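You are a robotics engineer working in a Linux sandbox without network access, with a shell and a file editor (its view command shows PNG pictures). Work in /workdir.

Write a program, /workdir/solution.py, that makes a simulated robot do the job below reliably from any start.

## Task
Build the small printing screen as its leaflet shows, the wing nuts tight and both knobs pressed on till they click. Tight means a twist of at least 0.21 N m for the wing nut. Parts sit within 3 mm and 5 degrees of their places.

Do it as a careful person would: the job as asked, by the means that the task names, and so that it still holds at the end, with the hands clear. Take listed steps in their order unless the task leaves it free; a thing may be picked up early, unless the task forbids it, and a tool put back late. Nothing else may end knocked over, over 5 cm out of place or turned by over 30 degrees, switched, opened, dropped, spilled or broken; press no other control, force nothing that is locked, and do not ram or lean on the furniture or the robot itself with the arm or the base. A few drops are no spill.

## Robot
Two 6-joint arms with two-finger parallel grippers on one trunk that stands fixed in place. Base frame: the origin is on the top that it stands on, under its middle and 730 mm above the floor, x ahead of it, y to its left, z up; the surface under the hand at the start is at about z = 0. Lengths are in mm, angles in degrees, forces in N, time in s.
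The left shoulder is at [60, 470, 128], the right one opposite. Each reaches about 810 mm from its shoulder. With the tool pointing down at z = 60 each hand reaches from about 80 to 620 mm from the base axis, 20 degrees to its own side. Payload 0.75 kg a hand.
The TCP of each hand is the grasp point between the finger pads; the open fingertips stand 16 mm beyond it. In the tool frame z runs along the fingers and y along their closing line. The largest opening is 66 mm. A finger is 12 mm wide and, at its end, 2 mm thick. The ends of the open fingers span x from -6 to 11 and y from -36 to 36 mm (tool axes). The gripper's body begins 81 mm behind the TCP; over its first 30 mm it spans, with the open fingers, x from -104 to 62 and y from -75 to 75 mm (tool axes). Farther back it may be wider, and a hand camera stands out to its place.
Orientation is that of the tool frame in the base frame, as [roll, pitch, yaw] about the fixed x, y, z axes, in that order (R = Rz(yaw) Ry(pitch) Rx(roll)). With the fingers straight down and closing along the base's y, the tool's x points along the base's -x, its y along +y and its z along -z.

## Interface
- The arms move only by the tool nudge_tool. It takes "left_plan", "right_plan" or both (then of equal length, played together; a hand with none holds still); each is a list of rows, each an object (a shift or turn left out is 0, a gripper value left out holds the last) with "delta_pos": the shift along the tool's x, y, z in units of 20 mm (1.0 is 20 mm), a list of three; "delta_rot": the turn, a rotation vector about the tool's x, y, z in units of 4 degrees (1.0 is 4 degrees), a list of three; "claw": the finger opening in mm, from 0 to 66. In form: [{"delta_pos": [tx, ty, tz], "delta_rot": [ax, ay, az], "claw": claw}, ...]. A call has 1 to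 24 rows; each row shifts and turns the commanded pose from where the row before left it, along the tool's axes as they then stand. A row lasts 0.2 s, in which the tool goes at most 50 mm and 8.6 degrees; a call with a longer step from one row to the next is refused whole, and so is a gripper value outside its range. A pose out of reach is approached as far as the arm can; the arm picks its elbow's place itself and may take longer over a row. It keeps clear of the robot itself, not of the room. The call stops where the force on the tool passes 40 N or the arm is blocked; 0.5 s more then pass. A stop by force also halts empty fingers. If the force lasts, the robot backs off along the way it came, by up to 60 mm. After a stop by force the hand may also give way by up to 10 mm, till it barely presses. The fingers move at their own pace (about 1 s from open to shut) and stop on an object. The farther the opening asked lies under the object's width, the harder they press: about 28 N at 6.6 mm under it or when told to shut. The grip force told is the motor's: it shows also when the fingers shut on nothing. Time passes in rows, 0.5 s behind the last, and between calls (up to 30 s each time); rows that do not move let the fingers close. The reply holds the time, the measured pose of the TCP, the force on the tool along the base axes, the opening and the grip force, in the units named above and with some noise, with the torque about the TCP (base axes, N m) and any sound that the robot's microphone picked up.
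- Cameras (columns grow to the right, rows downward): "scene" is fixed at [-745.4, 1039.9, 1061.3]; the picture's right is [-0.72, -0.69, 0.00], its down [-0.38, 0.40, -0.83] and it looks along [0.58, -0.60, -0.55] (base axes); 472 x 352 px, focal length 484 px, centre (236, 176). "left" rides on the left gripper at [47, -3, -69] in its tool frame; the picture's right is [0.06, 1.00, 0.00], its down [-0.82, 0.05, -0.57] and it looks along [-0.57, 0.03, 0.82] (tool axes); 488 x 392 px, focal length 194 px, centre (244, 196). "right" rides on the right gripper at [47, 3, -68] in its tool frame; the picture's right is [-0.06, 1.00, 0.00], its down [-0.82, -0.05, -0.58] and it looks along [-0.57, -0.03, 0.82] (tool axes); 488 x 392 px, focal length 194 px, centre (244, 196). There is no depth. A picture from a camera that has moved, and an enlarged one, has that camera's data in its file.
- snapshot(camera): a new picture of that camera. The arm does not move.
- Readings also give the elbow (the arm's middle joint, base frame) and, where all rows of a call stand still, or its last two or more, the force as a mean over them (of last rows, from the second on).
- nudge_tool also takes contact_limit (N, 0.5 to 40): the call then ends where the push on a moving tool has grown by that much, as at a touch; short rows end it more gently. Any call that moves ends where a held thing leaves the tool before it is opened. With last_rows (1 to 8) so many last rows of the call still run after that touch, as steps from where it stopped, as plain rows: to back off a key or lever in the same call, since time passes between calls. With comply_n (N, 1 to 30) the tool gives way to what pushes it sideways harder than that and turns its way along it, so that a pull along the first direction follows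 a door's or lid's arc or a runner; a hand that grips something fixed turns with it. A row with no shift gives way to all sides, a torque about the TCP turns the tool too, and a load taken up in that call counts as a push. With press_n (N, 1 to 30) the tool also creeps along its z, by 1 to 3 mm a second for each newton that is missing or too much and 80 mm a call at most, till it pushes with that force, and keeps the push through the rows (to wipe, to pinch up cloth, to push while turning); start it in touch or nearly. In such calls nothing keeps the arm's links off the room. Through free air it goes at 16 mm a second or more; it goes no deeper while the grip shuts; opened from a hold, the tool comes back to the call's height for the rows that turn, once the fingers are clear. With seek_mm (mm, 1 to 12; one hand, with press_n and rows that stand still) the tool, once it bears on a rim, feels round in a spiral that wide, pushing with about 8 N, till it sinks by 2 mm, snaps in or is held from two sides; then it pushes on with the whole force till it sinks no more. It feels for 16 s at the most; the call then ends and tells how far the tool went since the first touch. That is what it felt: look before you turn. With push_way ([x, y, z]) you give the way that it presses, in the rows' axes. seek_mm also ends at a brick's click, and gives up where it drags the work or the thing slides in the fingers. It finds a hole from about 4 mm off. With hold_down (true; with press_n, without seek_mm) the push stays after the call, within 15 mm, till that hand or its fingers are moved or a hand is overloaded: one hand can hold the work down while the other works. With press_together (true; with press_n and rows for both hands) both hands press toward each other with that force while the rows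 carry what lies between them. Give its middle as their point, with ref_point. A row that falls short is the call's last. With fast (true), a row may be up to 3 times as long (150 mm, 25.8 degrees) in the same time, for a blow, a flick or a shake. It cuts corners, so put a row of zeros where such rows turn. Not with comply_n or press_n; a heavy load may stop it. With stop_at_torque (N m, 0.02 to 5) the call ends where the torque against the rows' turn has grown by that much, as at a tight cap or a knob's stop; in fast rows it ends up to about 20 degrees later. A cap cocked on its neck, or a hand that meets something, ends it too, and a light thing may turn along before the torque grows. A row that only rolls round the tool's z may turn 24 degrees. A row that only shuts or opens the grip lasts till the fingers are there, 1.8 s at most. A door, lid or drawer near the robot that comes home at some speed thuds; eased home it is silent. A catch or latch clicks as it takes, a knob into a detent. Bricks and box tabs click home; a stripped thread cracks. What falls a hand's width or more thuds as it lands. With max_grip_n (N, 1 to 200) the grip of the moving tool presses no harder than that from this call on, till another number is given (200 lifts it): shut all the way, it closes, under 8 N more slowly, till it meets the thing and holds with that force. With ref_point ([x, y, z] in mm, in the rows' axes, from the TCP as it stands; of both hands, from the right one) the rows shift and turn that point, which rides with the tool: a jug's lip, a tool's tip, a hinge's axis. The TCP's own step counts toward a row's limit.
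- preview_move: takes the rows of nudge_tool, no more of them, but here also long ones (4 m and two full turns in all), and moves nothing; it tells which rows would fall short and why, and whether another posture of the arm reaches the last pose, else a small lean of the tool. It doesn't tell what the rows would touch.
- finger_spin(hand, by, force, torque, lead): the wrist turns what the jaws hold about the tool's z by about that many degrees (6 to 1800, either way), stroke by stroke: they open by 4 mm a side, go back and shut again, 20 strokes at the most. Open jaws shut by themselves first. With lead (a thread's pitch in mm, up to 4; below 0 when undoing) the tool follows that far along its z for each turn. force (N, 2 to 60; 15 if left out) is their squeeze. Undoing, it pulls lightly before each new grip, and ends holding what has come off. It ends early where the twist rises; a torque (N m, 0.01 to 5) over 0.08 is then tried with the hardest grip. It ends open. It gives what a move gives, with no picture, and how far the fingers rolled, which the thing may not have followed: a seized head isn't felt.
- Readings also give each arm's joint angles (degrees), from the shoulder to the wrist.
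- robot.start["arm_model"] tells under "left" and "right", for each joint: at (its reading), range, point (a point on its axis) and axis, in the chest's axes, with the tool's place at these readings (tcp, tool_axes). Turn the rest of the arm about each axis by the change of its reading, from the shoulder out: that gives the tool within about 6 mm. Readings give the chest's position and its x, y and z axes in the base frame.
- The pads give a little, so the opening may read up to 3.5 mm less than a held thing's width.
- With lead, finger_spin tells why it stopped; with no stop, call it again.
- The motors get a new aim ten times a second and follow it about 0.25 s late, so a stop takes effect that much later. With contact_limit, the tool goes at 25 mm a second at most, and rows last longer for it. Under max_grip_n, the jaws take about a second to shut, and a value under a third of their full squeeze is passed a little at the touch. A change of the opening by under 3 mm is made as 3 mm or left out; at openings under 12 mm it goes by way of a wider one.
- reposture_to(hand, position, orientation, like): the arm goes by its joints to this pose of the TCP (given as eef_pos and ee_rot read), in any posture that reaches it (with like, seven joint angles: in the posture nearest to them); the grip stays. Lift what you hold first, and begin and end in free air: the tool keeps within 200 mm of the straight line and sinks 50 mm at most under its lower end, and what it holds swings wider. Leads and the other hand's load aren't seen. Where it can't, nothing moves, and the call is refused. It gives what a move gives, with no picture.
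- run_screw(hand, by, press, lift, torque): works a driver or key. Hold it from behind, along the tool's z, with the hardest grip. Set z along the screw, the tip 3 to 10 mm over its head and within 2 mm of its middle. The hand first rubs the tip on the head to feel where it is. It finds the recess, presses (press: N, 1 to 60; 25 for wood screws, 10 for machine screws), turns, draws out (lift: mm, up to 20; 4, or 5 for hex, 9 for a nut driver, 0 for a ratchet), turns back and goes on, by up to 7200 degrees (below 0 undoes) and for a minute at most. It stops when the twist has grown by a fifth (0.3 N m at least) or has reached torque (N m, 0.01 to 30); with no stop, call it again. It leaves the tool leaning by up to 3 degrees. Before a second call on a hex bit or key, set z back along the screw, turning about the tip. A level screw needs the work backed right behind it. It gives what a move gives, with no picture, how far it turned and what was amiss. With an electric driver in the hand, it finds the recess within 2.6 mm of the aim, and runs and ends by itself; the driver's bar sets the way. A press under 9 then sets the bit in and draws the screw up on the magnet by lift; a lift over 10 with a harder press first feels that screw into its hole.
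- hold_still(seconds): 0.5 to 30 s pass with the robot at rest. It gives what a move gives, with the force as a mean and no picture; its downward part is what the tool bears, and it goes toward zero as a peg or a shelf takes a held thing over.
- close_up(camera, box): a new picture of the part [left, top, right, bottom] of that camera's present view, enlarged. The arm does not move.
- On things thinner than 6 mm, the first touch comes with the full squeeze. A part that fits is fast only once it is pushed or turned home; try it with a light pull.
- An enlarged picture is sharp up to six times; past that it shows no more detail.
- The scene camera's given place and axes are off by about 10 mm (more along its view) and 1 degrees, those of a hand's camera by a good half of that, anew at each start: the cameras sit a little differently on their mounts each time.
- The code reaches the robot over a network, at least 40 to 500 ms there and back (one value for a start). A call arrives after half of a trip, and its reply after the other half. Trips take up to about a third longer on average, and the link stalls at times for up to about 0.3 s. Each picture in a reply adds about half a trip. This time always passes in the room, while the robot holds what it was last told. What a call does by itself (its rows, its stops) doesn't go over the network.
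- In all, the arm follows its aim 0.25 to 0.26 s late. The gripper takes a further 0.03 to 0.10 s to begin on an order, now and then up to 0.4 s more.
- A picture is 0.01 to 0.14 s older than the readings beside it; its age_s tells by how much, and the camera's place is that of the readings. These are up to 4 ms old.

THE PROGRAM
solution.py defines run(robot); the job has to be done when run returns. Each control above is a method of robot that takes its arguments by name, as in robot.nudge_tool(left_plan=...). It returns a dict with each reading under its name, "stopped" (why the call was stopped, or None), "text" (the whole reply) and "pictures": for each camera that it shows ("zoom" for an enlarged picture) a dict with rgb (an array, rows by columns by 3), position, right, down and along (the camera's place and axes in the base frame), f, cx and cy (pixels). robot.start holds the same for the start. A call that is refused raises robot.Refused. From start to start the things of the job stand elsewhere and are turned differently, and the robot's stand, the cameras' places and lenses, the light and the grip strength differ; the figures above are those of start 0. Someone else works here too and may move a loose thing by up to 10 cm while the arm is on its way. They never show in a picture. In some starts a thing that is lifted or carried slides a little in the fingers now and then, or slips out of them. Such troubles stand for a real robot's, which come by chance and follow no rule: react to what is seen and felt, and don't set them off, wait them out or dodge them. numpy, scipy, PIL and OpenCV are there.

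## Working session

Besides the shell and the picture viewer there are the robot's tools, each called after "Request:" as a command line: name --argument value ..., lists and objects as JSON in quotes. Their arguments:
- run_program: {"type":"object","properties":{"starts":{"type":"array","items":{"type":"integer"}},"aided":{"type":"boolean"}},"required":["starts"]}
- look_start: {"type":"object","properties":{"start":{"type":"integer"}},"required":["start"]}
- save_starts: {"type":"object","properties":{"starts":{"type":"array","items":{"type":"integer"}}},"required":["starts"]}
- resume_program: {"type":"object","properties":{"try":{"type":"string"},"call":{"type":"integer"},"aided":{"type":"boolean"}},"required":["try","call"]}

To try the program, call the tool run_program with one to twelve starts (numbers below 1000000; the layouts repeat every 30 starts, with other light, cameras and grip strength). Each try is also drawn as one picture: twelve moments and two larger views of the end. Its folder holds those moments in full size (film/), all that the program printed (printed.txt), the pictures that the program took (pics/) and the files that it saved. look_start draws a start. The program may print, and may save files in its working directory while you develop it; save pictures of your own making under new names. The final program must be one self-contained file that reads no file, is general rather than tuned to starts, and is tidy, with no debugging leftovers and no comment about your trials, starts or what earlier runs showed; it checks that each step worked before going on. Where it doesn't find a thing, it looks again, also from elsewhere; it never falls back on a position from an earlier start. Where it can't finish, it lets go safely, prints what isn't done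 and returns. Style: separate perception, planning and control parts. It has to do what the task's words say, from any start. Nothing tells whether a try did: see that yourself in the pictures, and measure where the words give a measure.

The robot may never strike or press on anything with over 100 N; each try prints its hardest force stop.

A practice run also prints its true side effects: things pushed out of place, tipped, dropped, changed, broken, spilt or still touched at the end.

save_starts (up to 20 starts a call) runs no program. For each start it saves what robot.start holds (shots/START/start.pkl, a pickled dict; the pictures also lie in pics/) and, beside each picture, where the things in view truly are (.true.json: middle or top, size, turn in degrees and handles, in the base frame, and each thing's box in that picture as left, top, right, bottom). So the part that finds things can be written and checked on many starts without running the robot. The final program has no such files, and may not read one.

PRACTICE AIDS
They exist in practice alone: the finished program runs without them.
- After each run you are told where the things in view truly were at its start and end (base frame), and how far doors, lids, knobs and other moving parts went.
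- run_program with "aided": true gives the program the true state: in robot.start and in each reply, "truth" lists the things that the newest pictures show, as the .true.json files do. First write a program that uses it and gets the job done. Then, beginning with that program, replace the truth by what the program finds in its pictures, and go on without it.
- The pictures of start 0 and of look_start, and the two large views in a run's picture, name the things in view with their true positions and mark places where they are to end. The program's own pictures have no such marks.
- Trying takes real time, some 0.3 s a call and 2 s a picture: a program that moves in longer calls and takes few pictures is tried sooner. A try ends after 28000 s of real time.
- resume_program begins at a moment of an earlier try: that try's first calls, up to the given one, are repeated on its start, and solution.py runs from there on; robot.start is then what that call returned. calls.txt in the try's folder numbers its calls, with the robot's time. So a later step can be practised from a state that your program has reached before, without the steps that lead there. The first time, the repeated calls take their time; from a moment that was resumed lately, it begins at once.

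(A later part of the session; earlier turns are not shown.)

```bash
cd /workdir; cat src/g_grips.py | sed -n 1,135p; sed -n '/def come_down/,/def roll/p' src/h_arm.py
```

```text
# ======================================================================================
# Planning: how to take a part
# ======================================================================================

CARRY_HEIGHT = 62.0
LEANS = (0, 12, -12, 22, -22, 32, -32, 40)
ALL_ROUND = range(0, 360, 30)
PAD_OUTLINE = np.array([(-15.6, 0, -24.7), (-1.2, 0, 15.3), (8.6, 0, 15.6), (16.2, 0, -24.4)])
HAND_SKIN = np.array([(x, y, z) for x in np.linspace(-104, 62, 8) for y in np.linspace(-75, 75, 7) for z in (-81, -112)]
                     + [(x, y, z) for x, z in ((65, -70), (88, -78)) for y in (-22, 0, 22)], float)


@functools.lru_cache(maxsize=64)
def finger_skin(opening):
    """Points on the fingers' inner and outer edges, the tips' first."""
    points = []
    for back in (0, 6, 12, 18, 26, 36, 50):
        for x in (-1.2 - 0.36 * back, PAD_MIDDLE, 8.6 + 0.19 * back):
            points += [(x, way * (opening / 2 + y), FINGERTIP - back) for way in (1, -1) for y in (0, 1.6 + 0.47 * back)]
    return np.array(points)


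def fingertips(opening):
    return finger_skin(opening)[:12]


def pinch(point, yaw, lean, low):
    """The tool's pose with its lowest corner at height `low` and the point midway across the pads."""
    outline = apply(tool_pose((0, 0, 0), 0, lean), PAD_OUTLINE)
    k = outline[:, 2].argmin()
    height = outline[k, 2] + max(point[2] - low, 2.0)
    across = [np.interp(height, edge[:, 2], edge[:, 0]) for edge in (outline[k:], outline[k::-1])]
    return tool_pose((point[0], point[1], low) - rot_z(yaw) @ (np.mean(across), 0, outline[k, 2]), yaw, lean)


def turned_about(point, R):
    return pose(R, point - R @ point)


class Grip:
    """A way to take a part: the part's pose in the tool's frame, its width there, and the opening before.

    A grip that is `only_to_shift` is not good enough for mounting, and in a `rough` one the part turns as
    the fingers shut. With `touch` the tips go down to the floor.
    """

    def __init__(self, held, width, cost, only_to_shift=False, touch=False, spare=12, rough=False):
        self.held, self.width, self.opening, self.cost = held, width, width + spare, cost
        self.only_to_shift, self.touch, self.rough = only_to_shift, touch, rough

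    def holds(self, gap):
        """Whether the shut fingers' gap is that of the part in this grip."""
        if self.only_to_shift:
            return 1 < gap < self.opening - 4
        return self.width - 7 < gap < self.width + 2.5

    def tool_for(self, T):
        return T @ inverse(self.held)


def squared(kind, held):
    """A part's pose in the tool's frame once the pads have centred it and, if it has flats, squared it up."""
    middle = apply(held, BAR_MIDDLE if kind in BARS else kind.middle)
    if kind in BARS:
        face = max((held[:3, 1], held[:3, 2]), key=lambda axis: abs(axis[1]))
        held = turned_about(middle, rot_of(np.degrees(np.cross(face * np.sign(face[1]), (0, 1, 0))))) @ held
    return shift(y=-middle[1]) @ held


def lean_cost(lean):
    """Leaning is worse where it lowers the camera, whose view then grazes the work."""
    return 0.7 * lean if lean > 0 else -0.3 * lean


def bar_grips(T, floor):
    """By two opposite faces; a bar that is propped on its peg takes a hand banked to match."""
    face, width = (T[:3, 1], 28) if abs(T[2, 2]) > 0.8 else (T[:3, 2], 20)
    slant, grips = np.degrees(np.arctan(face[2] / (face @ unit(np.cross(UP, T[:3, 0]))))), []
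    leans, banks = (LEANS, (-24, -14, 14, 24)) if abs(slant) < 22 else ((), (slant, 0.75 * slant, 0.5 * slant))
    for flip, offset in itertools.product((0, 180), (0, 20, -20, 40, -40, 60, -60)):
        point = apply(T, BAR_MIDDLE + (offset, 0, 0))
        low = max(point[2] - 6.5, floor + 3.5)
        for lean in leans:
            tool = pinch(point, yaw_of(T) + flip, lean, low)
            grips.append(Grip(inverse(tool) @ T, width, lean_cost(lean) + 0.008 * offset ** 2, abs(offset) > 40))
        for bank in banks:
            askew = abs(bank - slant)
            tool = turned_about(point, rot_of(bank * T[:3, 0])) @ pinch(point, yaw_of(T) + flip, 0, low)
            tool = shift(z=low - 2 - apply(tool, fingertips(width + 15))[:, 2].min()) @ tool
            grips.append(Grip(inverse(tool) @ T, width + 3 + 3 * (askew > 15), 40 + askew + 0.008 * offset ** 2, True))
    return grips


def wing_grips(T, floor):
    """A nut by the tips of its wings; upright, also on the wrist's axis, to be turned.

    A wing that is down on the floor takes a hand banked halfway to match, with its fingers' ends nearly flat.
    """
    tips, upright, grips = apply(T, WING_TIPS), tilt_of(T) < 20, []
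    point = np.r_[tips.mean(0)[:2], tips[:, 2].min()]
    low = max(point[2] - (9.5 if upright else 6), floor - 0.5)
    bank = 0.5 * np.degrees(np.arcsin(T[2, 0])) * (abs(T[2, 0]) > 0.15 and not upright)
    banking = turned_about(tips[tips[:, 2].argmin()], rot_of(bank * unit(np.cross(T[:3, 0], UP))))
    for flip, lean in itertools.product((90, -90), LEANS):
        spins = upright and lean == 0
        tool = banking @ pinch(point, yaw_of(T) + flip, lean, low) @ shift(x=2.5 * spins)
        tool = shift(z=max(low - apply(tool, fingertips(40))[:, 2].min(), 0) * bool(bank)) @ tool
        cost = 0.3 * abs(lean) + 4 * max(abs(lean) - 12, 0) * (low < floor)
        grips.append(Grip(inverse(tool) @ T, 33, cost, not spins, low < floor, 7 if bank else 12))
    return grips


def nut_grips(T, floor):
    """By its wings, or failing that by its boss; lying, above the wings, between which a finger would stick."""
    boss, lying = apply(T, (0, 0, 4)), abs(T[2, 2]) < 0.7
    grips = wing_grips(T, floor)
    for flip, lean in itertools.product((0, 180), LEANS):
        tool = pinch(boss, yaw_of(T) + flip, lean, boss[2] + 3 if lying else floor + 2)
        grips.append(Grip(inverse(tool) @ T, 9 if lying else 14, 40 + 20 * lying + 0.3 * abs(lean), True, spare=22))
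    return grips


def knob_grips(T, floor):
    """By its head. Its tilt shows only where the camera sees its foot, which it doesn't from straight above."""
    head, grips = apply(T, (0, 0, 23)), []
    yaws = ALL_ROUND if abs(T[2, 2]) > 0.8 else heading(T[:3, 2]) + np.array([0, 180])
    for yaw, lean in itertools.product(yaws, LEANS):
        tool = pinch(head, yaw, lean, max(head[2] - 9, floor + 2))
        grips.append(Grip(inverse(tool) @ T, 28, 0.6 * abs(lean), lean < -15))
    return grips


def washer_grips(T, floor, rest):
    """By its rim: across the rail that it lies on, or, where it is tilted, at the ends of its level diameter."""
    middle, both_ways = apply(T, WASHER.middle), np.array([0, 180])
    def come_down(self, goal, across, clear=0.0, beyond=0.0):
        """Lowers the tool to a goal or a little beyond; from the height `clear` on it keeps to a straight line."""
        if clear > 7:
            self.settle(self.above(goal, clear), 1.8, tries=3)
            self.line(self.swung_up(goal, 4))
        self.settle(self.swung_up(goal, 4), across, tries=6)
        self.dip(self.tool[2, 3] - goal[2, 3] + beyond)

    def dip(self, depth, force=0.0):
        """Lowers the tool by the shoulder alone, which keeps it on its line, and presses with this force."""
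        goal = self.q.copy()
        goal[1] += depth / -jacobian(self.side, self.q)[2, 1]
        middle, half = self.slack(goal)
        self.send([goal + middle + (0, half[1], 0, 0, 0, 0) + self.give(goal, force)], rest=1)

    def give(self, q, force):
        """How far the commands must lead the joints for the tool to press down with this force."""
        return -COMPLIANCE * np.degrees(jacobian(self.side, q)[2]) * force / 1000

    def roll(self, angle, step=23.0, **options):
```

```bash
cd /workdir; cat src/h_arm.py | sed -n 1,260p | grep -v "^$" | sed -n 1,240p
```

```text
# ======================================================================================
# Control: one arm
# ======================================================================================
COMPLIANCE = np.array([0.126, 0.126, 0.115, 0.7, 0.43, 1.0])
RUN_UP = np.array([0.3, 0.6, 0.6, 0.6, 0.6, 0.6])
class Blocked(Exception):
    """A move could not be planned, or was stopped on its way."""
class OutOfReach(Blocked):
    """A move was not begun, as the arm would not get there."""
def read_pose(reply, side):
    R = Rotation.from_euler("xyz", reply[side + "_ee_rot"], degrees=True).as_matrix()
    return pose(R, reply[side + "_eef_pos"])
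class Arm:
    """Moves a hand to true poses, making up for the joints' offsets and their friction."""
    def __init__(self, robot, side, room):
        self.robot, self.side, self.room = robot, side, room
        self.take(robot.start)
        self.calibration = Calibration(side, self.read, camera_pose(robot.start["pictures"][side]))
        self.command = self.read
        self.aim, self.lag, self.in_step = self.q, np.zeros(6), False
        self.sounds, self.pair = "", [self]
        first = robot.start["pictures"][side]
        self.lens = (first["f"], np.array([first["cx"], first["cy"]]), np.array(first["rgb"].shape[1::-1], float))
    def take(self, reply):
        side = self.side
        self.reply = {key: value for key, value in reply.items() if key != "pictures"}
        self.read = read_pose(reply, side)
        self.gap, self.squeeze = reply[side + "_finger_gap"], reply[side + "_finger_force"]
        rough = np.array(reply[side + "_joint angles"])[[0, 1, 3, 4, 5, 6]] * JOINT_SIGN[side]
        weight = 1 / np.array([0.08, 0.08, 0.08, 0.04, 0.04, 0.04])
        J = jacobian(side, rough) * weight[:, None]
        miss = weight * pose_error(self.read, forward(side, rough))
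        self.q = rough + np.linalg.solve(J.T @ J + np.eye(6) / 0.04 ** 2, J.T @ miss)
    @property
    def tool(self):
        return self.calibration.tool(self.q)
    def slack(self, q):
        """Middle and half width of the range of commands within which a joint stays at q."""
        load = gravity_load(self.side, q)
        middle = np.array([0, -0.2, 0, 0, 0, 0]) - load * COMPLIANCE + self.lag
        return middle, np.array([0.17, 0.23 + 0.081 * abs(load[1]), 0.42, 0.16, 0.22, 0.17])
    def joints(self, tool):
        """The joint readings for a true pose; a joint may stay beyond its range, but not go farther."""
        q = self.calibration.joints(tool)
        if (q is None or np.any(q < np.minimum(JOINT_LOW, self.q) - 3) or np.any(q > np.maximum(JOINT_HIGH, self.q) + 3)
                or not OUTWARD_STOP - 1.5 < inward_turn(self.side, q) < INWARD_STOP + 1.5):
            raise OutOfReach("a pose is out of reach")
        return q
    def rows_to(self, aims):
        """Rows for a list of joint commands, kept within the shoulder's stops and split where a step is too long."""
        rows, command, last = [], self.command, self.aim
        for aim in aims:
            aim = np.r_[np.clip(inward_turn(self.side, aim), OUTWARD_STOP, INWARD_STOP) * JOINT_SIGN[self.side][0], aim[1:]]
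            for parts in itertools.count(1):
                poses = [command] + [forward(self.side, q) for q in np.linspace(last, aim, parts + 1)[1:]]
                steps = [inverse(a) @ b for a, b in zip(poses, poses[1:])]
                turns = [vector_of(step[:3, :3]) for step in steps]
                if max(norm(step[:3, 3]) for step in steps) < 48 and max(map(norm, turns)) < 8.3:
                    break
                if parts > 60:
                    raise Blocked("the command is too far from the joints")
            rows += [({"delta_pos": (step[:3, 3] / 20).tolist(), "delta_rot": (turn / 4).tolist()}, end, q)
                     for step, turn, end, q in zip(steps, turns, poses[1:], np.linspace(last, aim, parts + 1)[1:])]
            command, last = poses[-1], aim
        return rows
    def play(self, rows, **options):
        """Plays rows; tells why they were stopped, if they were. A stop cancels the commands of both arms."""
        try:
            reply = self.robot.nudge_tool(**{self.side + "_plan": rows}, **options)
        except self.robot.Refused as refusal:
            raise Blocked(f"a move was refused ({refusal})") from refusal
        self.sounds += str(reply.get("heard", ""))
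        stopped = reply["stopped"] or ("out of reach" in reply["text"] and "the hand fell short of a pose")
        for arm in self.pair:
            arm.take(reply)
            if stopped:
                arm.aim = arm.q + arm.slack(arm.q)[0]
                arm.command, arm.in_step = forward(arm.side, arm.aim), False
        return stopped
    def send(self, aims, rest=0, claw=None, check=False, **options):
        """Plays joint commands; raises Blocked where the robot stops them."""
        rows = self.rows_to(aims)
        rows += [({}, *(rows[-1][1:] if rows else (self.command, self.aim)))] * rest
        if claw is not None:
            rows[0] = (dict(rows[0][0], claw=float(claw)), *rows[0][1:])
        for k in range(0, len(rows), 24):
            batch = rows[k:k + 24]
            plan = [row for row, _, _ in batch]
            if check and "would fall short" in self.robot.preview_move(**{self.side + "_plan": plan})["text"]:
                raise OutOfReach("a move would fall short")
            stopped = self.play(plan, **options)
            if stopped:
                raise Blocked(stopped)
            self.command, self.aim = batch[-1][1:]
    def follow(self, path, rest=0, claw=None):
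        """Goes through joint readings; each command leads its joint by the friction."""
        aims, last, lead = [], self.q, np.zeros(6)
        for q in path:
            middle, half = self.slack(q)
            lead = np.where(np.abs(q - last) > 0.02, np.sign(q - last), lead)
            last = np.where(np.abs(q - last) > 0.02, q, last)
            aims.append(q + middle + 0.85 * lead * half)
        self.send(aims, rest, claw, check=norm(path[-1] - self.q) > 8)
    def sync(self):
        """Makes the robot's command known, in free air: where it is, or after a stop a little higher."""
        swung = [forward(self.side, np.clip(self.q - (0, a, -b, 0, 0, 0), JOINT_LOW, JOINT_HIGH))
                 for a, b in ((2, 0), (6, 4), (12, 8))]
        for goal in [self.command] if self.in_step else [shift(z=15) @ self.read] + swung:
            turn = Rotation.from_matrix(goal[:3, :3]).as_euler("xyz", degrees=True)
            if within_limits(solve_joints(self.side, goal), -3):
                try:
                    self.take(self.robot.reposture_to(hand=self.side, position=goal[:3, 3].tolist(), orientation=turn.tolist(),
                                                      like=list(self.reply[self.side + "_joint angles"])))
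                except self.robot.Refused:
                    continue
                self.command, self.aim, self.lag, self.in_step = goal, solve_joints(self.side, goal), np.zeros(6), True
                return
    def line(self, goal, step=10.0, rest=0, claw=None):
        """A straight move that slows down toward its end."""
        start = self.tool
        miss = pose_error(goal, start)
        count = int(np.ceil(max(norm(miss[:3]) / step, norm(miss[3:]) / 5, 1)))
        self.follow([self.joints(blend(start, goal, t)) for t in eased(count)], rest, claw)
    def swing(self, goal, step=40.0, rest=0, claw=None, load=TIP):
        """A move round the shoulder, for long ways at a safe height."""
        path = self.room.route(self.side, self.q, self.joints(goal), load, step)
        if path is None:
            raise Blocked("no clear way to a pose")
        self.follow(path, rest, claw)
    def above(self, tool, rise):
        """The pose this much higher: straight above, or swung up by the shoulder where that is out of reach."""
        straight = shift(z=rise) @ tool
        if within_limits(self.calibration.joints(straight), 1):
            return straight
        return self.swung_up(tool, rise)
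    def swung_up(self, tool, rise):
        q = self.joints(tool)
        q[1] += rise / jacobian(self.side, q)[2, 1]
        return self.calibration.tool(q)
    def settle(self, goal, across, points=((0, 0, 0),), tries=14):
        """Runs up to a pose from above, learning the joints' lag, till these points of the tool are in line."""
        q, held_up = self.joints(goal), 0
        sinking = np.linalg.solve(jacobian(self.side, q), (0, 0, -6, 0, 0, 0))
        way, run_up = np.where(sinking < -0.15, -1, 1), np.clip(np.abs(sinking), RUN_UP, 1.3)
        for attempt in range(tries + 1):
            low = goal[2, 3] - self.tool[2, 3]
            miss = apply(goal, points) - apply(self.swung_up(self.tool, low), points)
            worst = max(np.linalg.norm(miss * (1, 1, 0.5), axis=1).max() / across, abs(low) / 2.5)
            if worst < 1 + attempt / 12 or attempt == tries:
                break
            held_up = (held_up + 1) * (attempt > 0 and low < -3.5)
            if held_up > 1:
                raise Blocked("the hand rests on something")
            middle, half = self.slack(q)
            self.send([q + middle + way * (half - (2 * half + run_up) * t) for t in (1, 1, 0.5, 0)], rest=1)
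            self.lag = np.clip(self.lag + (q - self.q) * max(0.8 / (attempt + 1) ** 0.8, 0.25), -0.9, 0.9)
        note('settled', attempt, worst, self.lag)
    def come_down(self, goal, across, clear=0.0, beyond=0.0):
        """Lowers the tool to a goal or a little beyond; from the height `clear` on it keeps to a straight line."""
        if clear > 7:
            self.settle(self.above(goal, clear), 1.8, tries=3)
            self.line(self.swung_up(goal, 4))
        self.settle(self.swung_up(goal, 4), across, tries=6)
        self.dip(self.tool[2, 3] - goal[2, 3] + beyond)
    def dip(self, depth, force=0.0):
        """Lowers the tool by the shoulder alone, which keeps it on its line, and presses with this force."""
        goal = self.q.copy()
        goal[1] += depth / -jacobian(self.side, self.q)[2, 1]
        middle, half = self.slack(goal)
        self.send([goal + middle + (0, half[1], 0, 0, 0, 0) + self.give(goal, force)], rest=1)
    def give(self, q, force):
        """How far the commands must lead the joints for the tool to press down with this force."""
        return -COMPLIANCE * np.degrees(jacobian(self.side, q)[2]) * force / 1000
    def roll(self, angle, step=23.0, **options):
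        """Turns the tool about its own axis; tells whether it was stopped on the way."""
        count = int(np.ceil(abs(angle) / step))
        stopped = self.play([{"delta_rot": [0, 0, angle / count / 4]}] * count, **options)
        if not stopped:
            self.aim = self.aim + (0, 0, 0, 0, 0, angle)
            self.command = self.command @ pose(rot_z(angle))
        return stopped
    def shake(self, step):
        """Goes quickly to and fro by this shift."""
        row = self.command[:3, :3].T @ step / 20
        stopped = self.play([{"delta_pos": (way * row).tolist()} for way in (1, 0, -1, 0) * 3], fast=True)
        if stopped:
            raise Blocked(stopped)
    def relax(self):
        """Takes the push off all joints."""
        self.send([self.q + self.slack(self.q)[0]])
        self.play([{"claw": float(opening)}, {}])
        return self.gap
    @property
    def push(self):
        """The force (N) with which the tool presses down."""
        return self.reply[self.side + "_contact_force"][2]
    @property
    def torque(self):
        """The torque (N m) about the upright axis that resists a clockwise turn."""
        return self.reply[self.side + "_moment"][2]
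    def picture_of(self, data, blockers=()):
        q = self.calibration.joints_of_picture(data)
        tool = self.calibration.tool(q)
        picture = Picture(data, tool @ self.calibration.mount(), finger_blockers(tool, self.gap) + list(blockers))
        picture.side, picture.q, picture.tool = self.side, q, tool
        return picture
    def look(self):
        return self.picture_of(self.robot.snapshot(camera=self.side)["pictures"][self.side])
    def enlarged(self, points, camera):
        """The data of a close-up that holds these points, as seen from this camera pose."""
        focus, centre, size = self.lens
        Y = apply(inverse(camera), points)
        uv = np.clip(focus * Y[:, :2] / np.maximum(Y[:, 2:], 1) + centre, 0, size)
        half = size / 2 * np.clip(((uv.max(0) - uv.min(0) + 6) / size).max(), 1 / 6, 1)
        middle = np.clip((uv.max(0) + uv.min(0)) / 2, half, size - half)
        box = np.r_[middle - half, middle + half].tolist()
        return self.robot.close_up(camera=self.side, box=box)["pictures"]["zoom"]
    def look_closely(self, points):
        return self.picture_of(self.enlarged(points, self.tool @ self.calibration.mount()))
```

```bash
cd /workdir; sed -n 133,190p src/g_grips.py; cat > dev/t60.py <<'E'
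import glob,subprocess,re,numpy as np,collections
rows=[]
for d in sorted(glob.glob('/workdir/runs/0[67]*')):
    name=d.split('/')[-1]
    if int(name[:3])<64: continue
    L=subprocess.run(['/workdir/dev/n.sh',name,'0','99999','200'],capture_output=True,text=True).stdout.split('\n')
    cur=None
    for l in L:
        m=re.match(r'(\d+) transfer (\w+) washer \[(\S+) (\S+) (\S+)\] tilt (\S+) -> (\S+).*leans (\S+)',l)
        if m: cur=dict(run=name,n=int(m[1]),side=m[2],p=[float(m[k]) for k in(3,4,5)],tilt=float(m[6]),seat=m[7],lean=180-float(m[8])); continue
        if 'transfer' in l: cur=None
        if cur is None: continue
        m=re.match(r'\d+ check washer (\S+) \d+ \[(.*)\]',l)
        if m and 'chk' not in cur: cur['chk']=[float(x) for x in m[2].split()]
        m=re.match(r'\d+ at grip \[(.*)\]',l)
        if m: cur['at']=[float(x) for x in m[1].split()]
        m=re.match(r'(\d+) gripped (\S+) (\S+) \[(.*)\]',l)
        if m and 'gap' not in cur: cur['gap']=float(m[2]); cur['g']=[float(x) for x in m[4].split()]; cur['ng']=int(m[1]); rows.append(cur)
        m=re.match(r'\d+ hold (\S+) \d+ \[(.*)\]',l)
        if m and 'hold' not in cur: cur['hold']=[float(x) for x in m[2].split()]
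        if 'SETBACK' in l: cur['set']=l.split('SETBACK')[1][:60]; cur=None
import pickle; pickle.dump(rows,open('/tmp/wr.pkl','wb'))
T=collections.defaultdict(lambda:[0,0,0])
for r in rows:
    z=r['p'][2]; fl='rail' if 17.5<z<22 and r['tilt']<8 else 'board' if 8<z<13 and r['tilt']<8 else 'table' if z<5 else 'frame' if z>22 and r['tilt']<8 else 'other'
    r['fl']=fl; k=(fl,int(round(r['lean']/10)*10)); T[k][0]+=1; T[k][1]+=r['gap']<5; T[k][2]+='left the tool' in r.get('set','') or 'slipped' in r.get('set','')
for k in sorted(T): print(k,T[k])
for r in rows:
    if r['gap']<5: print(r['run'],r['n'],r['side'][0],r['fl'],r['p'],int(r['lean']),'chk',r['chk'][:3],'at',r['at'][:3],'g',r['g'][:3])
E
python3 dev/t60.py
```

```text
def washer_grips(T, floor, rest):
    """By its rim: across the rail that it lies on, or, where it is tilted, at the ends of its level diameter."""
    middle, both_ways = apply(T, WASHER.middle), np.array([0, 180])
    if tilt_of(T) > 14:
        yaws, low, touch = heading(T[:3, 2]) + both_ways, max(middle[2] - 5, floor), False
    elif floor == RAIL_TOP and T[2, 3] > RAIL_TOP - 4:
        yaws, low, touch = yaw_of(rest) + both_ways, T[2, 3] - 1.4, False
    else:
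        yaws, low, touch = ALL_ROUND, T[2, 3] - 0.5, True
    return [Grip(inverse(pinch(middle, yaw, lean, low)) @ T, 22, lean_cost(lean), touch=touch)
            for yaw, lean in itertools.product(yaws, LEANS)]


def rough_grips(part, floor):
    """From any side, for a small part that lies where it can't be taken squarely."""
    grips = []
    for yaw, lean, aside in itertools.product(range(0, 360, 20), LEANS + (-42, 50), (0, 3.5, -3.5)):
        held = inverse(shift(*aside * rot_z(yaw)[:, 0]) @ pinch(part.middle, yaw, lean, floor + 2)) @ part.pose
        width = 2 * np.abs(apply(held, part.kind.model.a)[:, 1]).max() + 6 * (part.kind is KNOB)
        grips.append(Grip(held, round(width), 80 + 0.3 * abs(lean) + 5 * abs(aside), True, spare=9, rough=True))
    return grips


def grips_of(part, floor, rest=None):
    """All the square ways to take a part as it rests now."""
    if part.kind is WASHER:
        return washer_grips(part.pose, floor, rest)
    return {NUT: nut_grips, KNOB: knob_grips}.get(part.kind, bar_grips)(part.pose, floor)


def strain(room, side, tool, rise=CARRY_HEIGHT, opening=30):
    """How awkward it is to come down to a pose from `rise` above it; infinite where that can't be done."""
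    q = room.posture(side, tool, 3, opening)
    if q is None or room.posture(side, shift(z=rise) @ tool, 3, opening) is None:
        return np.inf
    from_stop = INWARD_STOP - inward_turn(side, q - room.joint_offsets[side])
    if from_stop < 3 - room.daring / 6:
        return np.inf
    wrist = 0.03 * abs(q[5]) + 0.03 * abs(q[3]) + 0.08 * max(32 - q[4], 0) ** 2
    return max(7 - from_stop, 0) + 0.2 * max(60 - q[2], 0) + wrist + 3 * room.intrusion(tool, fingertips(opening))


def crowding(tool, opening, blocks):
    """A cost for fingers or hand that come near other things; infinite where they would touch."""
    hand, fingers = apply(tool, HAND_SKIN), apply(tool, finger_skin(opening))
    gap = min(gap_to_blocks(fingers, blocks), gap_to_blocks(hand[hand[:, 2] < 70], blocks) - 3)
    return np.inf if gap < 1 else 2.0 * max(7 - gap, 0)


def viewing_pose(room, side, p, height):
    """The cost and the tool's pose for the easiest look down on a point with the hand's camera."""
    options = []
    for turn, lean in itertools.product((0, 45, -45, 90, -90, 135, -135, 180), (0, 15, -15, 30, 42)):
        tool = tool_pose(p, bearing(side, p) + turn, lean)
        tool = tool @ shift(-12, 0, (height - p[2]) / tool[2, 2])
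        options.append((strain(room, side, tool, 15, 66) + 0.3 * abs(lean) + 0.02 * abs(turn), tool))
    return min(options, key=lambda option: option[0])
('board', 0) [2, 1, 0]
('board', 10) [1, 1, 0]
('board', 30) [1, 1, 0]
('frame', 0) [2, 0, 0]
('frame', 20) [1, 0, 0]
('other', 0) [142, 1, 0]
('other', 10) [17, 0, 0]
('other', 20) [11, 0, 0]
('other', 30) [17, 0, 0]
('rail', 0) [64, 2, 1]
('rail', 10) [9, 1, 0]
('rail', 20) [8, 1, 0]
('rail', 30) [5, 0, 1]
('table', 0) [100, 4, 5]
('table', 10) [3, 0, 1]
('table', 30) [7, 2, 2]
064_start26 563 r table [311.5, 8.4, 3.5] 0 chk [-0.6, 1.5, 0.3] at [0.5, 0.1, -1.8] g [0.3, -0.8, -3.4]
076_start66 483 l table [390.4, 290.6, 0.6] 32 chk [0.5, -0.2, 0.6] at [-0.8, 0.8, -2.1] g [-1.4, 1.0, -1.8]
076_start66 606 l table [380.7, 294.5, 0.4] 32 chk [0.1, -0.0, 0.8] at [-1.9, 1.2, -2.9] g [-1.3, 3.7, -3.9]
076_start67 556 l rail [487.9, 422.6, 19.5] 22 chk [0.7, -0.3, 0.8] at [0.8, -0.6, -0.6] g [0.6, -0.6, -1.1]
076_start67 758 l rail [549.9, 390.9, 19.6] 0 chk [-0.1, -0.1, 0.7] at [0.8, -0.3, -0.2] g [0.3, -1.4, -0.3]
076_start67 846 l rail [549.0, 389.1, 19.8] 12 chk [0.5, -0.2, 0.3] at [1.4, 0.8, -1.1] g [1.5, 0.7, -1.1]
076_start67 940 l rail [547.7, 387.4, 19.5] 0 chk [1.1, -0.2, 0.9] at [0.5, -0.1, -1.1] g [0.2, -0.2, 0.0]
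076_start67 1039 l other [544.9, 381.1, 16.7] 0 chk [0.3, -0.8, 0.4] at [-1.1, -0.2, -1.2] g [-2.1, -1.0, -3.8]
076_start67 1228 l board [479.8, 405.5, 11.0] 32 chk [-0.7, -1.0, 0.6] at [0.9, -0.8, 1.6] g [1.1, -0.9, 1.5]
076_start67 1323 l board [485.6, 415.6, 11.1] 12 chk [0.3, 0.2, 0.1] at [0.1, 1.3, 1.6] g [-0.4, 2.2, -0.1]
076_start67 1414 l board [483.8, 418.0, 10.8] 0 chk [0.3, 0.9, 0.5] at [0.5, -0.4, 0.9] g [0.4, -0.5, 0.6]
076_start69 498 r table [330.1, 9.5, 2.6] 0 chk [0.5, 0.2, 1.0] at [-0.8, -1.4, -2.6] g [-0.9, -2.6, -3.1]
076_start70 772 r table [352.8, -10.5, 2.9] 0 chk [-0.2, -0.6, 0.3] at [1.1, -1.0, -2.2] g [0.5, -2.1, -3.2]
076_start73 669 r table [330.6, 10.6, 2.8] 0 chk [0.5, -0.3, 1.2] at [0.9, -0.5, 0.1] g [0.1, -1.2, -3.0]
```

```bash
cd /workdir; show(){ awk -v a=$2 -v b=$3 '/^[0-9]/{n=$1} n>=a && n<=b' runs/$1/replies.txt | sed 's/  */ /g; s/M=\[[^]]*\]//' | cut -c1-150; echo; }; show 076_start69 503 508;  show 076_start70 777 782; show 076_start73 674 678; show 076_start66 489 493; show 076_start67 763 766; show 076_start67 1422 1424; grep -n "WASHER_HEIGHT =\|RAIL_TOP\b.*=\|PANEL_TOP.*=" src/b_*.py
```

```text
504 nudge r t=590.9 n=5 p=[328.2, 13.5, 20.7] F=[-3.8, -8.9, -0.1]  gap=33.9 0.1 
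505 nudge r t=592.5 n=5 p=[329.5, 17.3, 26.3] F=[-0.5, -2.0, 1.1]  gap=33.9 0.0 
506 nudge r t=594.1 n=5 p=[330.9, 16.1, 25.7] F=[0.4, 0.8, 2.2]  gap=33.9 0.2 
# settled 3 1.02 [-0.1 -0.1 -0.1 0. 0. -0.1]
507 nudge r t=595.1 n=2 p=[330.1, 15.7, 20.7] F=[-3.9, -4.8, 4.6]  gap=33.9 0.0 
508 nudge r t=595.9 n=1 p=[330.3, 15.7, 22.9] F=[-3.9, -5.4, -1.0]  gap=33.9 0.2 
# at grip [-0.8 -1.4 -2.6 -0.1 0.2 0.2]

777 nudge r t=890.7 n=4 p=[351.6, -7.0, 60.5] F=[0.6, 1.0, 1.7]  gap=33.8 0.1 
# check washer 0.82 350 [-0.2 -0.6 0.3 -0.2 0.1 0.8]
779 nudge r t=892.5 n=5 p=[351.5, -9.2, 18.7] F=[0.9, 2.1, 2.5]  gap=33.8 0.0 
780 nudge r t=894.0 n=5 p=[351.4, -8.2, 17.5] F=[-1.3, -2.7, 1.8]  gap=33.8 0.0 
# settled 2 1.05 [-0.1 0.3 -0.7 0.1 0.2 -0.1]
781 nudge r t=895.0 n=2 p=[351.1, -8.2, 14.5] F=[-5.4, -8.5, 1.9]  gap=33.8 0.1 
782 nudge r t=895.8 n=1 p=[351.2, -7.6, 16.9] F=[-3.8, -4.9, -1.3]  gap=33.8 0.0 
# at grip [ 1.1 -1. -2.2 0.2 -0.4 -0.5]

675 nudge r t=1079.2 n=5 p=[334.8, 17.0, 18.2] F=[0.0, -1.1, 2.0]  gap=33.9 0.0 
# settled 1 1.07 [-0.1 -0. -0.1 -0. 0. 0.1]
676 nudge r t=1080.5 n=2 p=[335.0, 17.1, 15.5] F=[2.0, 2.4, 1.4]  gap=33.9 0.0 
677 nudge r t=1081.8 n=1 p=[334.9, 16.8, 15.3] F=[-1.6, -1.6, -1.9]  gap=33.9 0.1 
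# at grip [ 0.9 -0.5 0.1 -0.2 0.1 -0.3]
678 nudge r t=1083.3 n=2 p=[335.6, 17.5, 18.4] F=[-2.4, -5.7, -0.6]  gap=0.0 22.4 
# gripped 0.0 22.4 [ 0.1 -1.2 -3. -0.4 0.2 -0.2]
# SETBACK the fingers did not close on a washer 

490 nudge l t=693.1 n=5 p=[397.5, 279.0, 17.7] F=[-0.2, 0.8, 0.7]  gap=33.9 0.1 
# settled 1 0.54 [-0.1 0.1 -0.3 0. 0.2 -0. ]
491 nudge l t=694.5 n=3 p=[399.8, 276.8, 15.9] F=[-5.1, 3.9, 1.8]  gap=33.9 0.1 
# settled 0 0.62 [-0.1 0.1 -0.3 0. 0.2 -0. ]
492 nudge l t=695.7 n=2 p=[399.3, 277.1, 12.6] F=[-3.2, 1.7, 5.7]  gap=33.9 0.2 
493 nudge l t=696.7 n=1 p=[398.8, 277.2, 13.2] F=[-2.4, 1.8, -1.5]  gap=33.9 0.1 
# at grip [-0.8 0.8 -2.1 -0.2 -0.3 -0. ]

763 nudge l t=911.8 n=5 p=[552.2, 386.7, 43.9] F=[0.9, -0.6, 3.0]  gap=33.6 0.0 
# settled 1 0.23 [ 0. 0.1 -0. -0.1 0.1 -0.1]
764 nudge l t=913.0 n=3 p=[552.7, 386.7, 41.7] F=[0.3, -0.1, 2.5]  gap=33.6 0.0 
# settled 0 0.9 [ 0. 0.1 -0. -0.1 0.1 -0.1]
765 nudge l t=914.0 n=2 p=[551.0, 386.8, 35.6] F=[-3.0, 1.2, 1.6]  gap=33.6 0.1 
# at grip [ 0.8 -0.3 -0.2 -0.1 -0.3 -0.2]
766 nudge l t=915.4 n=2 p=[551.4, 387.9, 35.7] F=[-3.4, 1.4, 4.3]  gap=0.0 25.9 
# gripped 0.0 25.9 [ 0.3 -1.4 -0.3 -0.2 -0.3 -0.4]
# SETBACK the fingers did not close on a washer 

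1422 nudge l t=1634.0 n=2 p=[480.5, 413.5, 26.6] F=[-0.7, 0.4, 2.0]  gap=33.6 0.2 
1423 nudge l t=1634.8 n=1 p=[480.5, 413.7, 26.5] F=[3.5, -1.6, -0.3]  gap=33.6 0.1 
# at grip [ 0.5 -0.4 0.9 -0.1 -0.1 0.2]
1424 nudge l t=1636.2 n=2 p=[480.6, 413.8, 26.8] F=[4.0, -0.5, -1.6]  gap=0.0 25.0 
# gripped 0.0 25.0 [ 0.4 -0.5 0.6 0. -0. 0.2]
# SETBACK the fingers did not close on a washer 

src/b_models.py:128:PANEL_TOP, PRINT_TOP, STUD_TOP = 2.0, 1.2, 30.2
src/b_models.py:129:BAR_HEIGHT, PEG_HEIGHT, WASHER_HEIGHT = 20.0, 12.0, 2.5
src/b_models.py:141:    shank = turned([(3, PANEL_TOP - base), (3, STUD_TOP - 1.7 - base), (2, STUD_TOP - base)], x, y, 24, crease=0)
src/b_models.py:152:    outlines = [Line(flat(rectangle(130, 100), PANEL_TOP), weight=0.4), Line(flat(rectangle(102, 72), PANEL_TOP - 0.1))]
src/b_parts.py:46:BOARD_TOP, RAIL_TOP = 7.0, 17.0
```

```bash
cd /workdir; python3 - <<'E'
import pickle,numpy as np
R=pickle.load(open('/tmp/wr.pkl','rb'))
for fl,sel in (('floor',lambda r:r['fl'] in('table','board')),('rail',lambda r:r['fl'] in('rail','other') and r['tilt']<8)):
    Q=[r for r in R if sel(r)]
    a=np.array([r['at'][2] for r in Q]); g=np.array([r['g'][2] for r in Q]); ok=np.array([r['gap']>5 for r in Q])
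    print(fl,len(Q),'at z pct',np.percentile(a,[0,5,25,50,75,95,100]).round(1),'g z',np.percentile(g,[0,5,25,50,75,95,100]).round(1))
    h=np.array([r['hold'][:3]+r['hold'][3:5] for r in Q if 'hold' in r]); print(' hold',np.percentile(h,[2,16,50,84,98],axis=0).T.round(1).tolist())
    for lo,hi in ((-9,-2),(-2,-1),(-1,0),(0,1),(1,9)):
        m=(a>=lo)&(a<hi); sl=sum('left the tool' in r.get('set','') for r,mm in zip(Q,m) if mm)
        print('  at',lo,hi,m.sum(),'missed',(~ok[m]).sum(),'slips',sl)
    z=np.array([r['p'][2]+r['chk'][2] for r in Q]); print(' z',np.percentile(z,[0,5,25,50,75,95,100]).round(1))
E
```

```text
Traceback (most recent call last):
  File "<stdin>", line 4, in <module>
  File "<stdin>", line 3, in <lambda>
KeyError: 'fl'
```

```bash
cd /workdir; cat > dev/t61.py <<'E'
import pickle,numpy as np
R=pickle.load(open('/tmp/wr.pkl','rb'))
for r in R:
    z=r['p'][2]; r['fl']='rail' if 14<z<22 and r['tilt']<8 else 'floor' if z<14 and r['tilt']<8 else 'other'
for fl in ('floor','rail'):
    Q=[r for r in R if r['fl']==fl]
    a=np.array([r['at'][2] for r in Q]); g=np.array([r['g'][2] for r in Q]); ok=np.array([r['gap']>5 for r in Q])
    print(fl,len(Q),'at z pct',np.percentile(a,[0,5,25,50,75,95,100]).round(1),'g z',np.percentile(g,[0,5,25,50,75,95,100]).round(1))
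    h=np.array([r['hold'][:3]+r['hold'][3:5] for r in Q if 'hold' in r]); print(' hold',np.percentile(h,[2,16,50,84,98],axis=0).T.round(1).tolist())
    for lo,hi in ((-9,-2),(-2,-1),(-1,0),(0,1),(1,9)):
        m=(a>=lo)&(a<hi); sl=sum('left the tool' in r.get('set','') for r,mm in zip(Q,m) if mm)
        print('  at',lo,hi,m.sum(),'missed',(~ok[m]).sum(),'slips',sl)
    z=np.array([r['p'][2]+r['chk'][2] for r in Q]); print(' z',np.percentile(z,[0,5,25,50,75,95,100]).round(1), 'chk',np.percentile([r['chk'][2] for r in Q],[0,5,25,50,75,95,100]).round(1))
    if fl=='rail':
        import collections
        B=collections.defaultdict(list)
        for r in Q:
            if 'hold' in r: B[r['run'][4:]+r['side'][0]].append((round(r['p'][2]+r['chk'][2],1),r['hold'][2],r['g'][2]))
        d=np.array([x for v in B.values() for x in v]); print(np.corrcoef(d.T).round(2))
        print(sorted([(round(np.mean([x[1] for x in v]),1),round(np.mean([x[0] for x in v]),1),k) for k,v in B.items()])[::4])
E
python3 dev/t61.py; sed -n '/^def washer/,/^$/p;/^WASHER/p' src/b_models.py src/b_parts.py; sed -n '/def floor_under/,/def blockers/p' src/b_parts.py
```

```text
floor 114 at z pct [-2.9 -2.  -0.9 -0.5 -0.1  0.3  3.1] g z [-3.9 -2.5 -1.  -0.7 -0.3  0.   3. ]
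 hold [[-1.9, -0.6, 0.2, 1.1, 2.8], [-0.7, -0.4, 0.2, 0.5, 0.6], [-1.1, -0.6, -0.2, 0.1, 0.5], [-0.9, -0.6, -0.2, 0.2, 0.9], [-1.2, -0.3, 0.1, 0.6, 2.3]]
  at -9 -2 6 missed 4 slips 2
  at -2 -1 15 missed 1 slips 1
  at -1 0 77 missed 0 slips 3
  at 0 1 13 missed 2 slips 2
  at 1 9 3 missed 2 slips 0
 z [ 0.   0.7  2.8  3.5  3.8  4.1 11.6] chk [-0.4  0.1  0.4  0.7  1.1  1.9  2.2]
rail 271 at z pct [-1.9 -1.1 -0.3  0.2  0.6  1.4  3.1] g z [-1.2 -0.6  0.   0.5  0.8  1.6  3. ]
 hold [[-0.9, -0.3, 0.1, 0.4, 1.0], [-0.6, -0.4, -0.1, 0.3, 0.5], [-0.6, -0.3, 0.0, 0.3, 0.9], [-1.2, -0.6, -0.1, 0.5, 1.1], [-1.7, 0.0, 0.5, 0.9, 2.1]]
  at -9 -2 0 missed 0 slips 0
  at -2 -1 16 missed 2 slips 0
  at -1 0 94 missed 2 slips 0
  at 0 1 126 missed 0 slips 2
  at 1 9 35 missed 0 slips 0
 z [16.3 16.8 17.5 18.  18.4 19.2 20.6] chk [-0.3  0.1  0.5  0.8  1.   1.4  2. ]
[[ 1.    0.17 -0.01]
 [ 0.17  1.   -0.05]
 [-0.01 -0.05  1.  ]]
[(np.float64(-0.4), np.float64(16.6), 'start70l'), (np.float64(-0.3), np.float64(17.9), 'start49l'), (np.float64(-0.2), np.float64(17.8), 'start44l'), (np.float64(-0.2), np.float64(18.2), 'start39l'), (np.float64(-0.1), np.float64(17.0), 'start61l'), (np.float64(-0.1), np.float64(17.8), 'start60l'), (np.float64(-0.1), np.float64(18.9), 'start27l'), (np.float64(0.0), np.float64(17.7), 'start41l'), (np.float64(-0.0), np.float64(18.0), 'start75l'), (np.float64(-0.0), np.float64(19.2), 'start25l'), (np.float64(0.1), np.float64(17.5), 'start17l'), (np.float64(0.1), np.float64(18.4), 'start34l'), (np.float64(0.2), np.float64(17.3), 'start45l'), (np.float64(0.2), np.float64(18.4), 'start32l'), (np.float64(0.4), np.float64(17.5), 'start47l'), (np.float64(0.4), np.float64(18.8), 'start9l')]
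def washer_model():
    return Model([turned([(11, 0), (11, WASHER_HEIGHT)], sides=48, crease=0.6), Line(circle(3.35, WASHER_HEIGHT))])

WASHER_TOP = FRAME_TOP + WASHER_HEIGHT
WASHER = Kind("washer", washer_model(), (22, 22, WASHER_HEIGHT), [shift(x, y, FRAME_TOP) for x, y in STUDS],
    def floor_under(self, p, without=()):
        """The height of whatever lies under a point."""
        floors = [panel_block(self.panel)]
        floors += [part.blocks()[0] for part in self.parts if part.kind in BARS and part not in without]
        if self.rest is not None:
            floors.append((self.rest, 75, 55, RAIL_TOP))
        point = np.array([[p[0], p[1], -1e3]])
        return max([0.0] + [floor[3] for floor in floors if gap_to_blocks(point, [floor]) <= 0])
```

```bash
cd /workdir; python3 dev/ks.py 076_start67 750 1430 check
```

```text
8
```

View /workdir/pics/m.png

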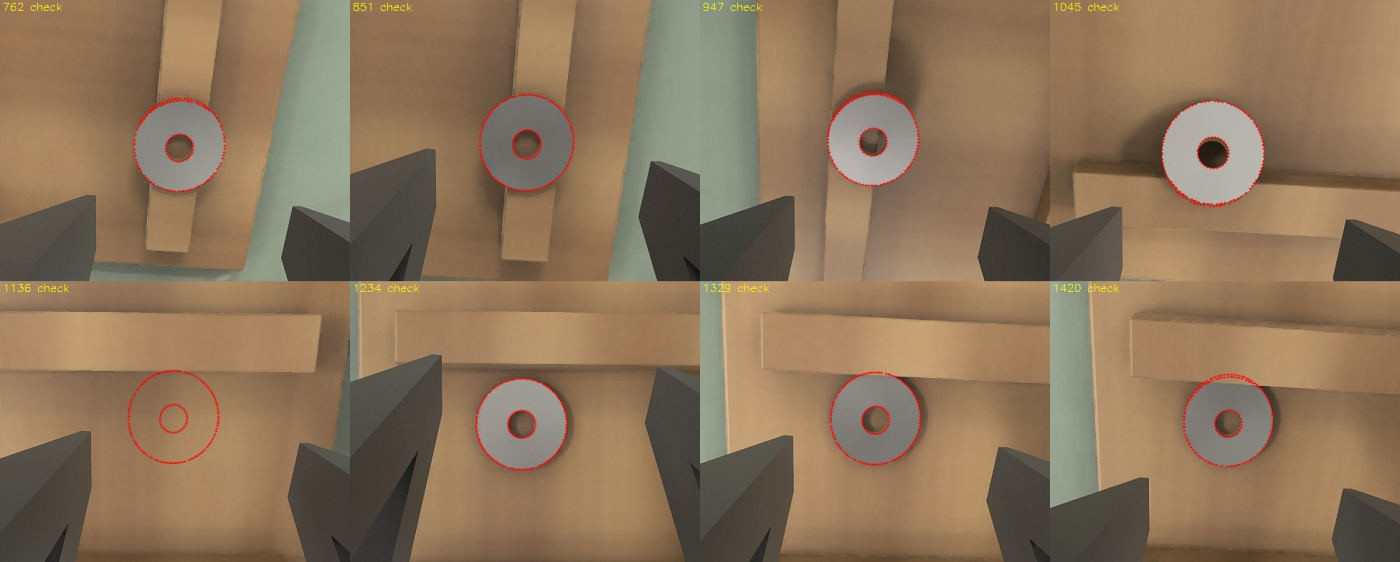

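```bash
cd /workdir; cat src/d_calibration.py; for r in runs/076*; do echo -n "${r#runs/} "; grep "^# mount" $r/replies.txt | tr '\n' ' '; echo; done
```

```text
# ======================================================================================
# Perception: where the hands and their cameras truly are
# ======================================================================================


def skew(v):
    return np.array([[0, -v[2], v[1]], [v[2], 0, -v[0]], [-v[1], v[0], 0]])


def carried(lever):
    """Turns a (turn, shift) at one point into that at a point `lever` away from it."""
    return np.block([[np.eye(3), np.zeros((3, 3))], [-np.radians(skew(lever)), np.eye(3)]])


class Calibration:
    """One arm's errors: joint offsets, sag under load, a tilted base and a shifted camera."""

    SPREAD = np.r_[[2.5] * 6, 0.01, 0.06, 0.1, 0.3, 0.25, 0.01, 0.4, 0.4, 0.01, 0.7, 0.7, 0.7,
                   0.3, 0.3, 0.3, 0.3, 0.3, 0.3]

    def __init__(self, side, read_tool, given_camera):
        self.side = side
        self.given_mount = inverse(read_tool) @ given_camera
        self.seen_mount = self.given_mount
        self.errors = np.zeros(len(self.SPREAD))

    def base(self):
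        centre = shift(*SHOULDER[self.side])
        return centre @ twist(self.errors[12:18]) @ inverse(centre)

    def mount(self):
        return twist(self.errors[18:]) @ self.seen_mount

    def joint_error(self, q):
        return self.errors[:6] + self.errors[6:12] * gravity_load(self.side, q)

    def tool(self, q):
        """The true tool pose at these joint readings."""
        return self.base() @ forward(self.side, q + self.joint_error(q))

    def joints(self, tool):
        """The joint readings at which the tool truly has this pose, or None."""
        q = solve_joints(self.side, inverse(self.base()) @ tool)
        return None if q is None else q - self.joint_error(q - self.errors[:6])

    def joints_of_picture(self, data):
        return solve_joints(self.side, camera_pose(data) @ inverse(self.given_mount))

    def sensitivity(self, q):
        """The tool's (turn, shift) for a unit of each error."""
        tool = self.tool(q)
        J = jacobian(self.side, q + self.joint_error(q))[[3, 4, 5, 0, 1, 2]]
        return np.hstack([J, J * gravity_load(self.side, q), carried(tool[:3, 3] - SHOULDER[self.side]),
                          np.kron(np.eye(2), tool[:3, :3])])

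    def fit_mount(self, data, gap):
        """Finds the camera's place from the fingertips in its picture; tells how well they matched."""
        picture, model = Picture(data, self.given_mount), finger_outlines(gap)
        X, along, _ = edge_samples(picture, model, np.eye(4), (), limit=80)
        out = unit(np.cross(X - self.given_mount[:3, 3], along)) * np.sign(X[:, 1:2])
        shifts = np.array(list(itertools.product(range(-20, 21, 2), range(-20, 21, 2), range(-15, 16, 3))), float)
        beside, within = (picture.colours(picture.project(X + way * 1.5 * out + shifts[:, None])).sum(2) for way in (1, -1))
        darker = np.clip(np.log(beside / within), -0.7, 0.7).mean(1)
        fits = [fit_model([picture], model, shift(*shifts[k]), (0.5, 0.5, 0.5, 8, 8, 8), (2, 1.5, 1, 0.5, 0.3), np.eye(4))
                for k in np.argsort(-darker)[:4]]
        best = max(fits, key=lambda fit: fit.quality)
        if best.quality > 0.75:
            self.seen_mount = inverse(best.pose) @ self.given_mount
        return best.quality


class Sighting:
    """The panel as one camera saw it at known joint readings."""

    def __init__(self, calibration, q, camera, fit):
        self.calibration, self.q = calibration, q
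        self.in_camera = inverse(camera) @ fit.pose
        move = carried(calibration.tool(q)[:3, 3] - fit.pose[:3, 3])
        scatter = move @ np.linalg.inv(fit.information + 1e-4 * np.eye(6)) @ move.T
        scatter += np.diag([0.15, 0.15, 0.15, 0.35, 0.35, 0.35]) ** 2
        self.whiten = np.linalg.inv(np.linalg.cholesky(scatter))

    def panel(self):
        return self.calibration.tool(self.q) @ self.calibration.mount() @ self.in_camera


def calibrate(calibrations, sightings):
    """Fits the arms' errors so that all sightings show one panel flat on the table; returns the panel's pose."""
    size = len(Calibration.SPREAD)
    first = sightings[-1].panel()
    place = np.array([first[0, 3], first[1, 3], yaw_of(first)])
    stiffness = np.r_[np.tile(Calibration.SPREAD ** -2, len(calibrations)), np.zeros(3)]
    for turn in range(10):
        panel = flat_pose(*place)
        H = np.diag(stiffness)
        g = -stiffness * np.concatenate([c.errors for c in calibrations] + [place])
        for sighting in sightings:
            calibration, seen = sighting.calibration, sighting.panel()
            move = carried(calibration.tool(sighting.q)[:3, 3] - seen[:3, 3])
            miss = sighting.whiten @ move @ pose_error(panel, seen)[[3, 4, 5, 0, 1, 2]]
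            J = np.zeros((6, len(g)))
            k = calibrations.index(calibration) * size
            J[:, k:k + size] = calibration.sensitivity(sighting.q)
            J[:, -3:] = -move[:, [3, 4, 2]]
            J = sighting.whiten @ J
            weight = 1 / (1 + (norm(miss) / np.sqrt(6) / (2.5 if turn > 2 else 30)) ** 2)
            H += weight * J.T @ J
            g += weight * J.T @ miss
        step = np.linalg.solve(H, g)
        for k, calibration in enumerate(calibrations):
            calibration.errors = calibration.errors + step[k * size:(k + 1) * size]
        place = place + step[-3:]
    return flat_pose(*place)
076_start60 # mount 0.98 # mount 0.98 
076_start62 # mount 0.99 # mount 0.99 
076_start64 # mount 1.0 # mount 0.98 
076_start66 # mount 0.98 # mount 0.97 
076_start67 # mount 0.88 # mount 0.98 
076_start69 # mount 0.99 # mount 0.98 
076_start70 # mount 0.99 # mount 0.99 
076_start71 # mount 0.99 # mount 0.98 
076_start73 # mount 0.98 # mount 0.98 
076_start74 # mount 0.98 # mount 0.99 
076_start75 # mount 0.98 # mount 0.99 
076_start76 # mount 1.0 # mount 0.99 
```

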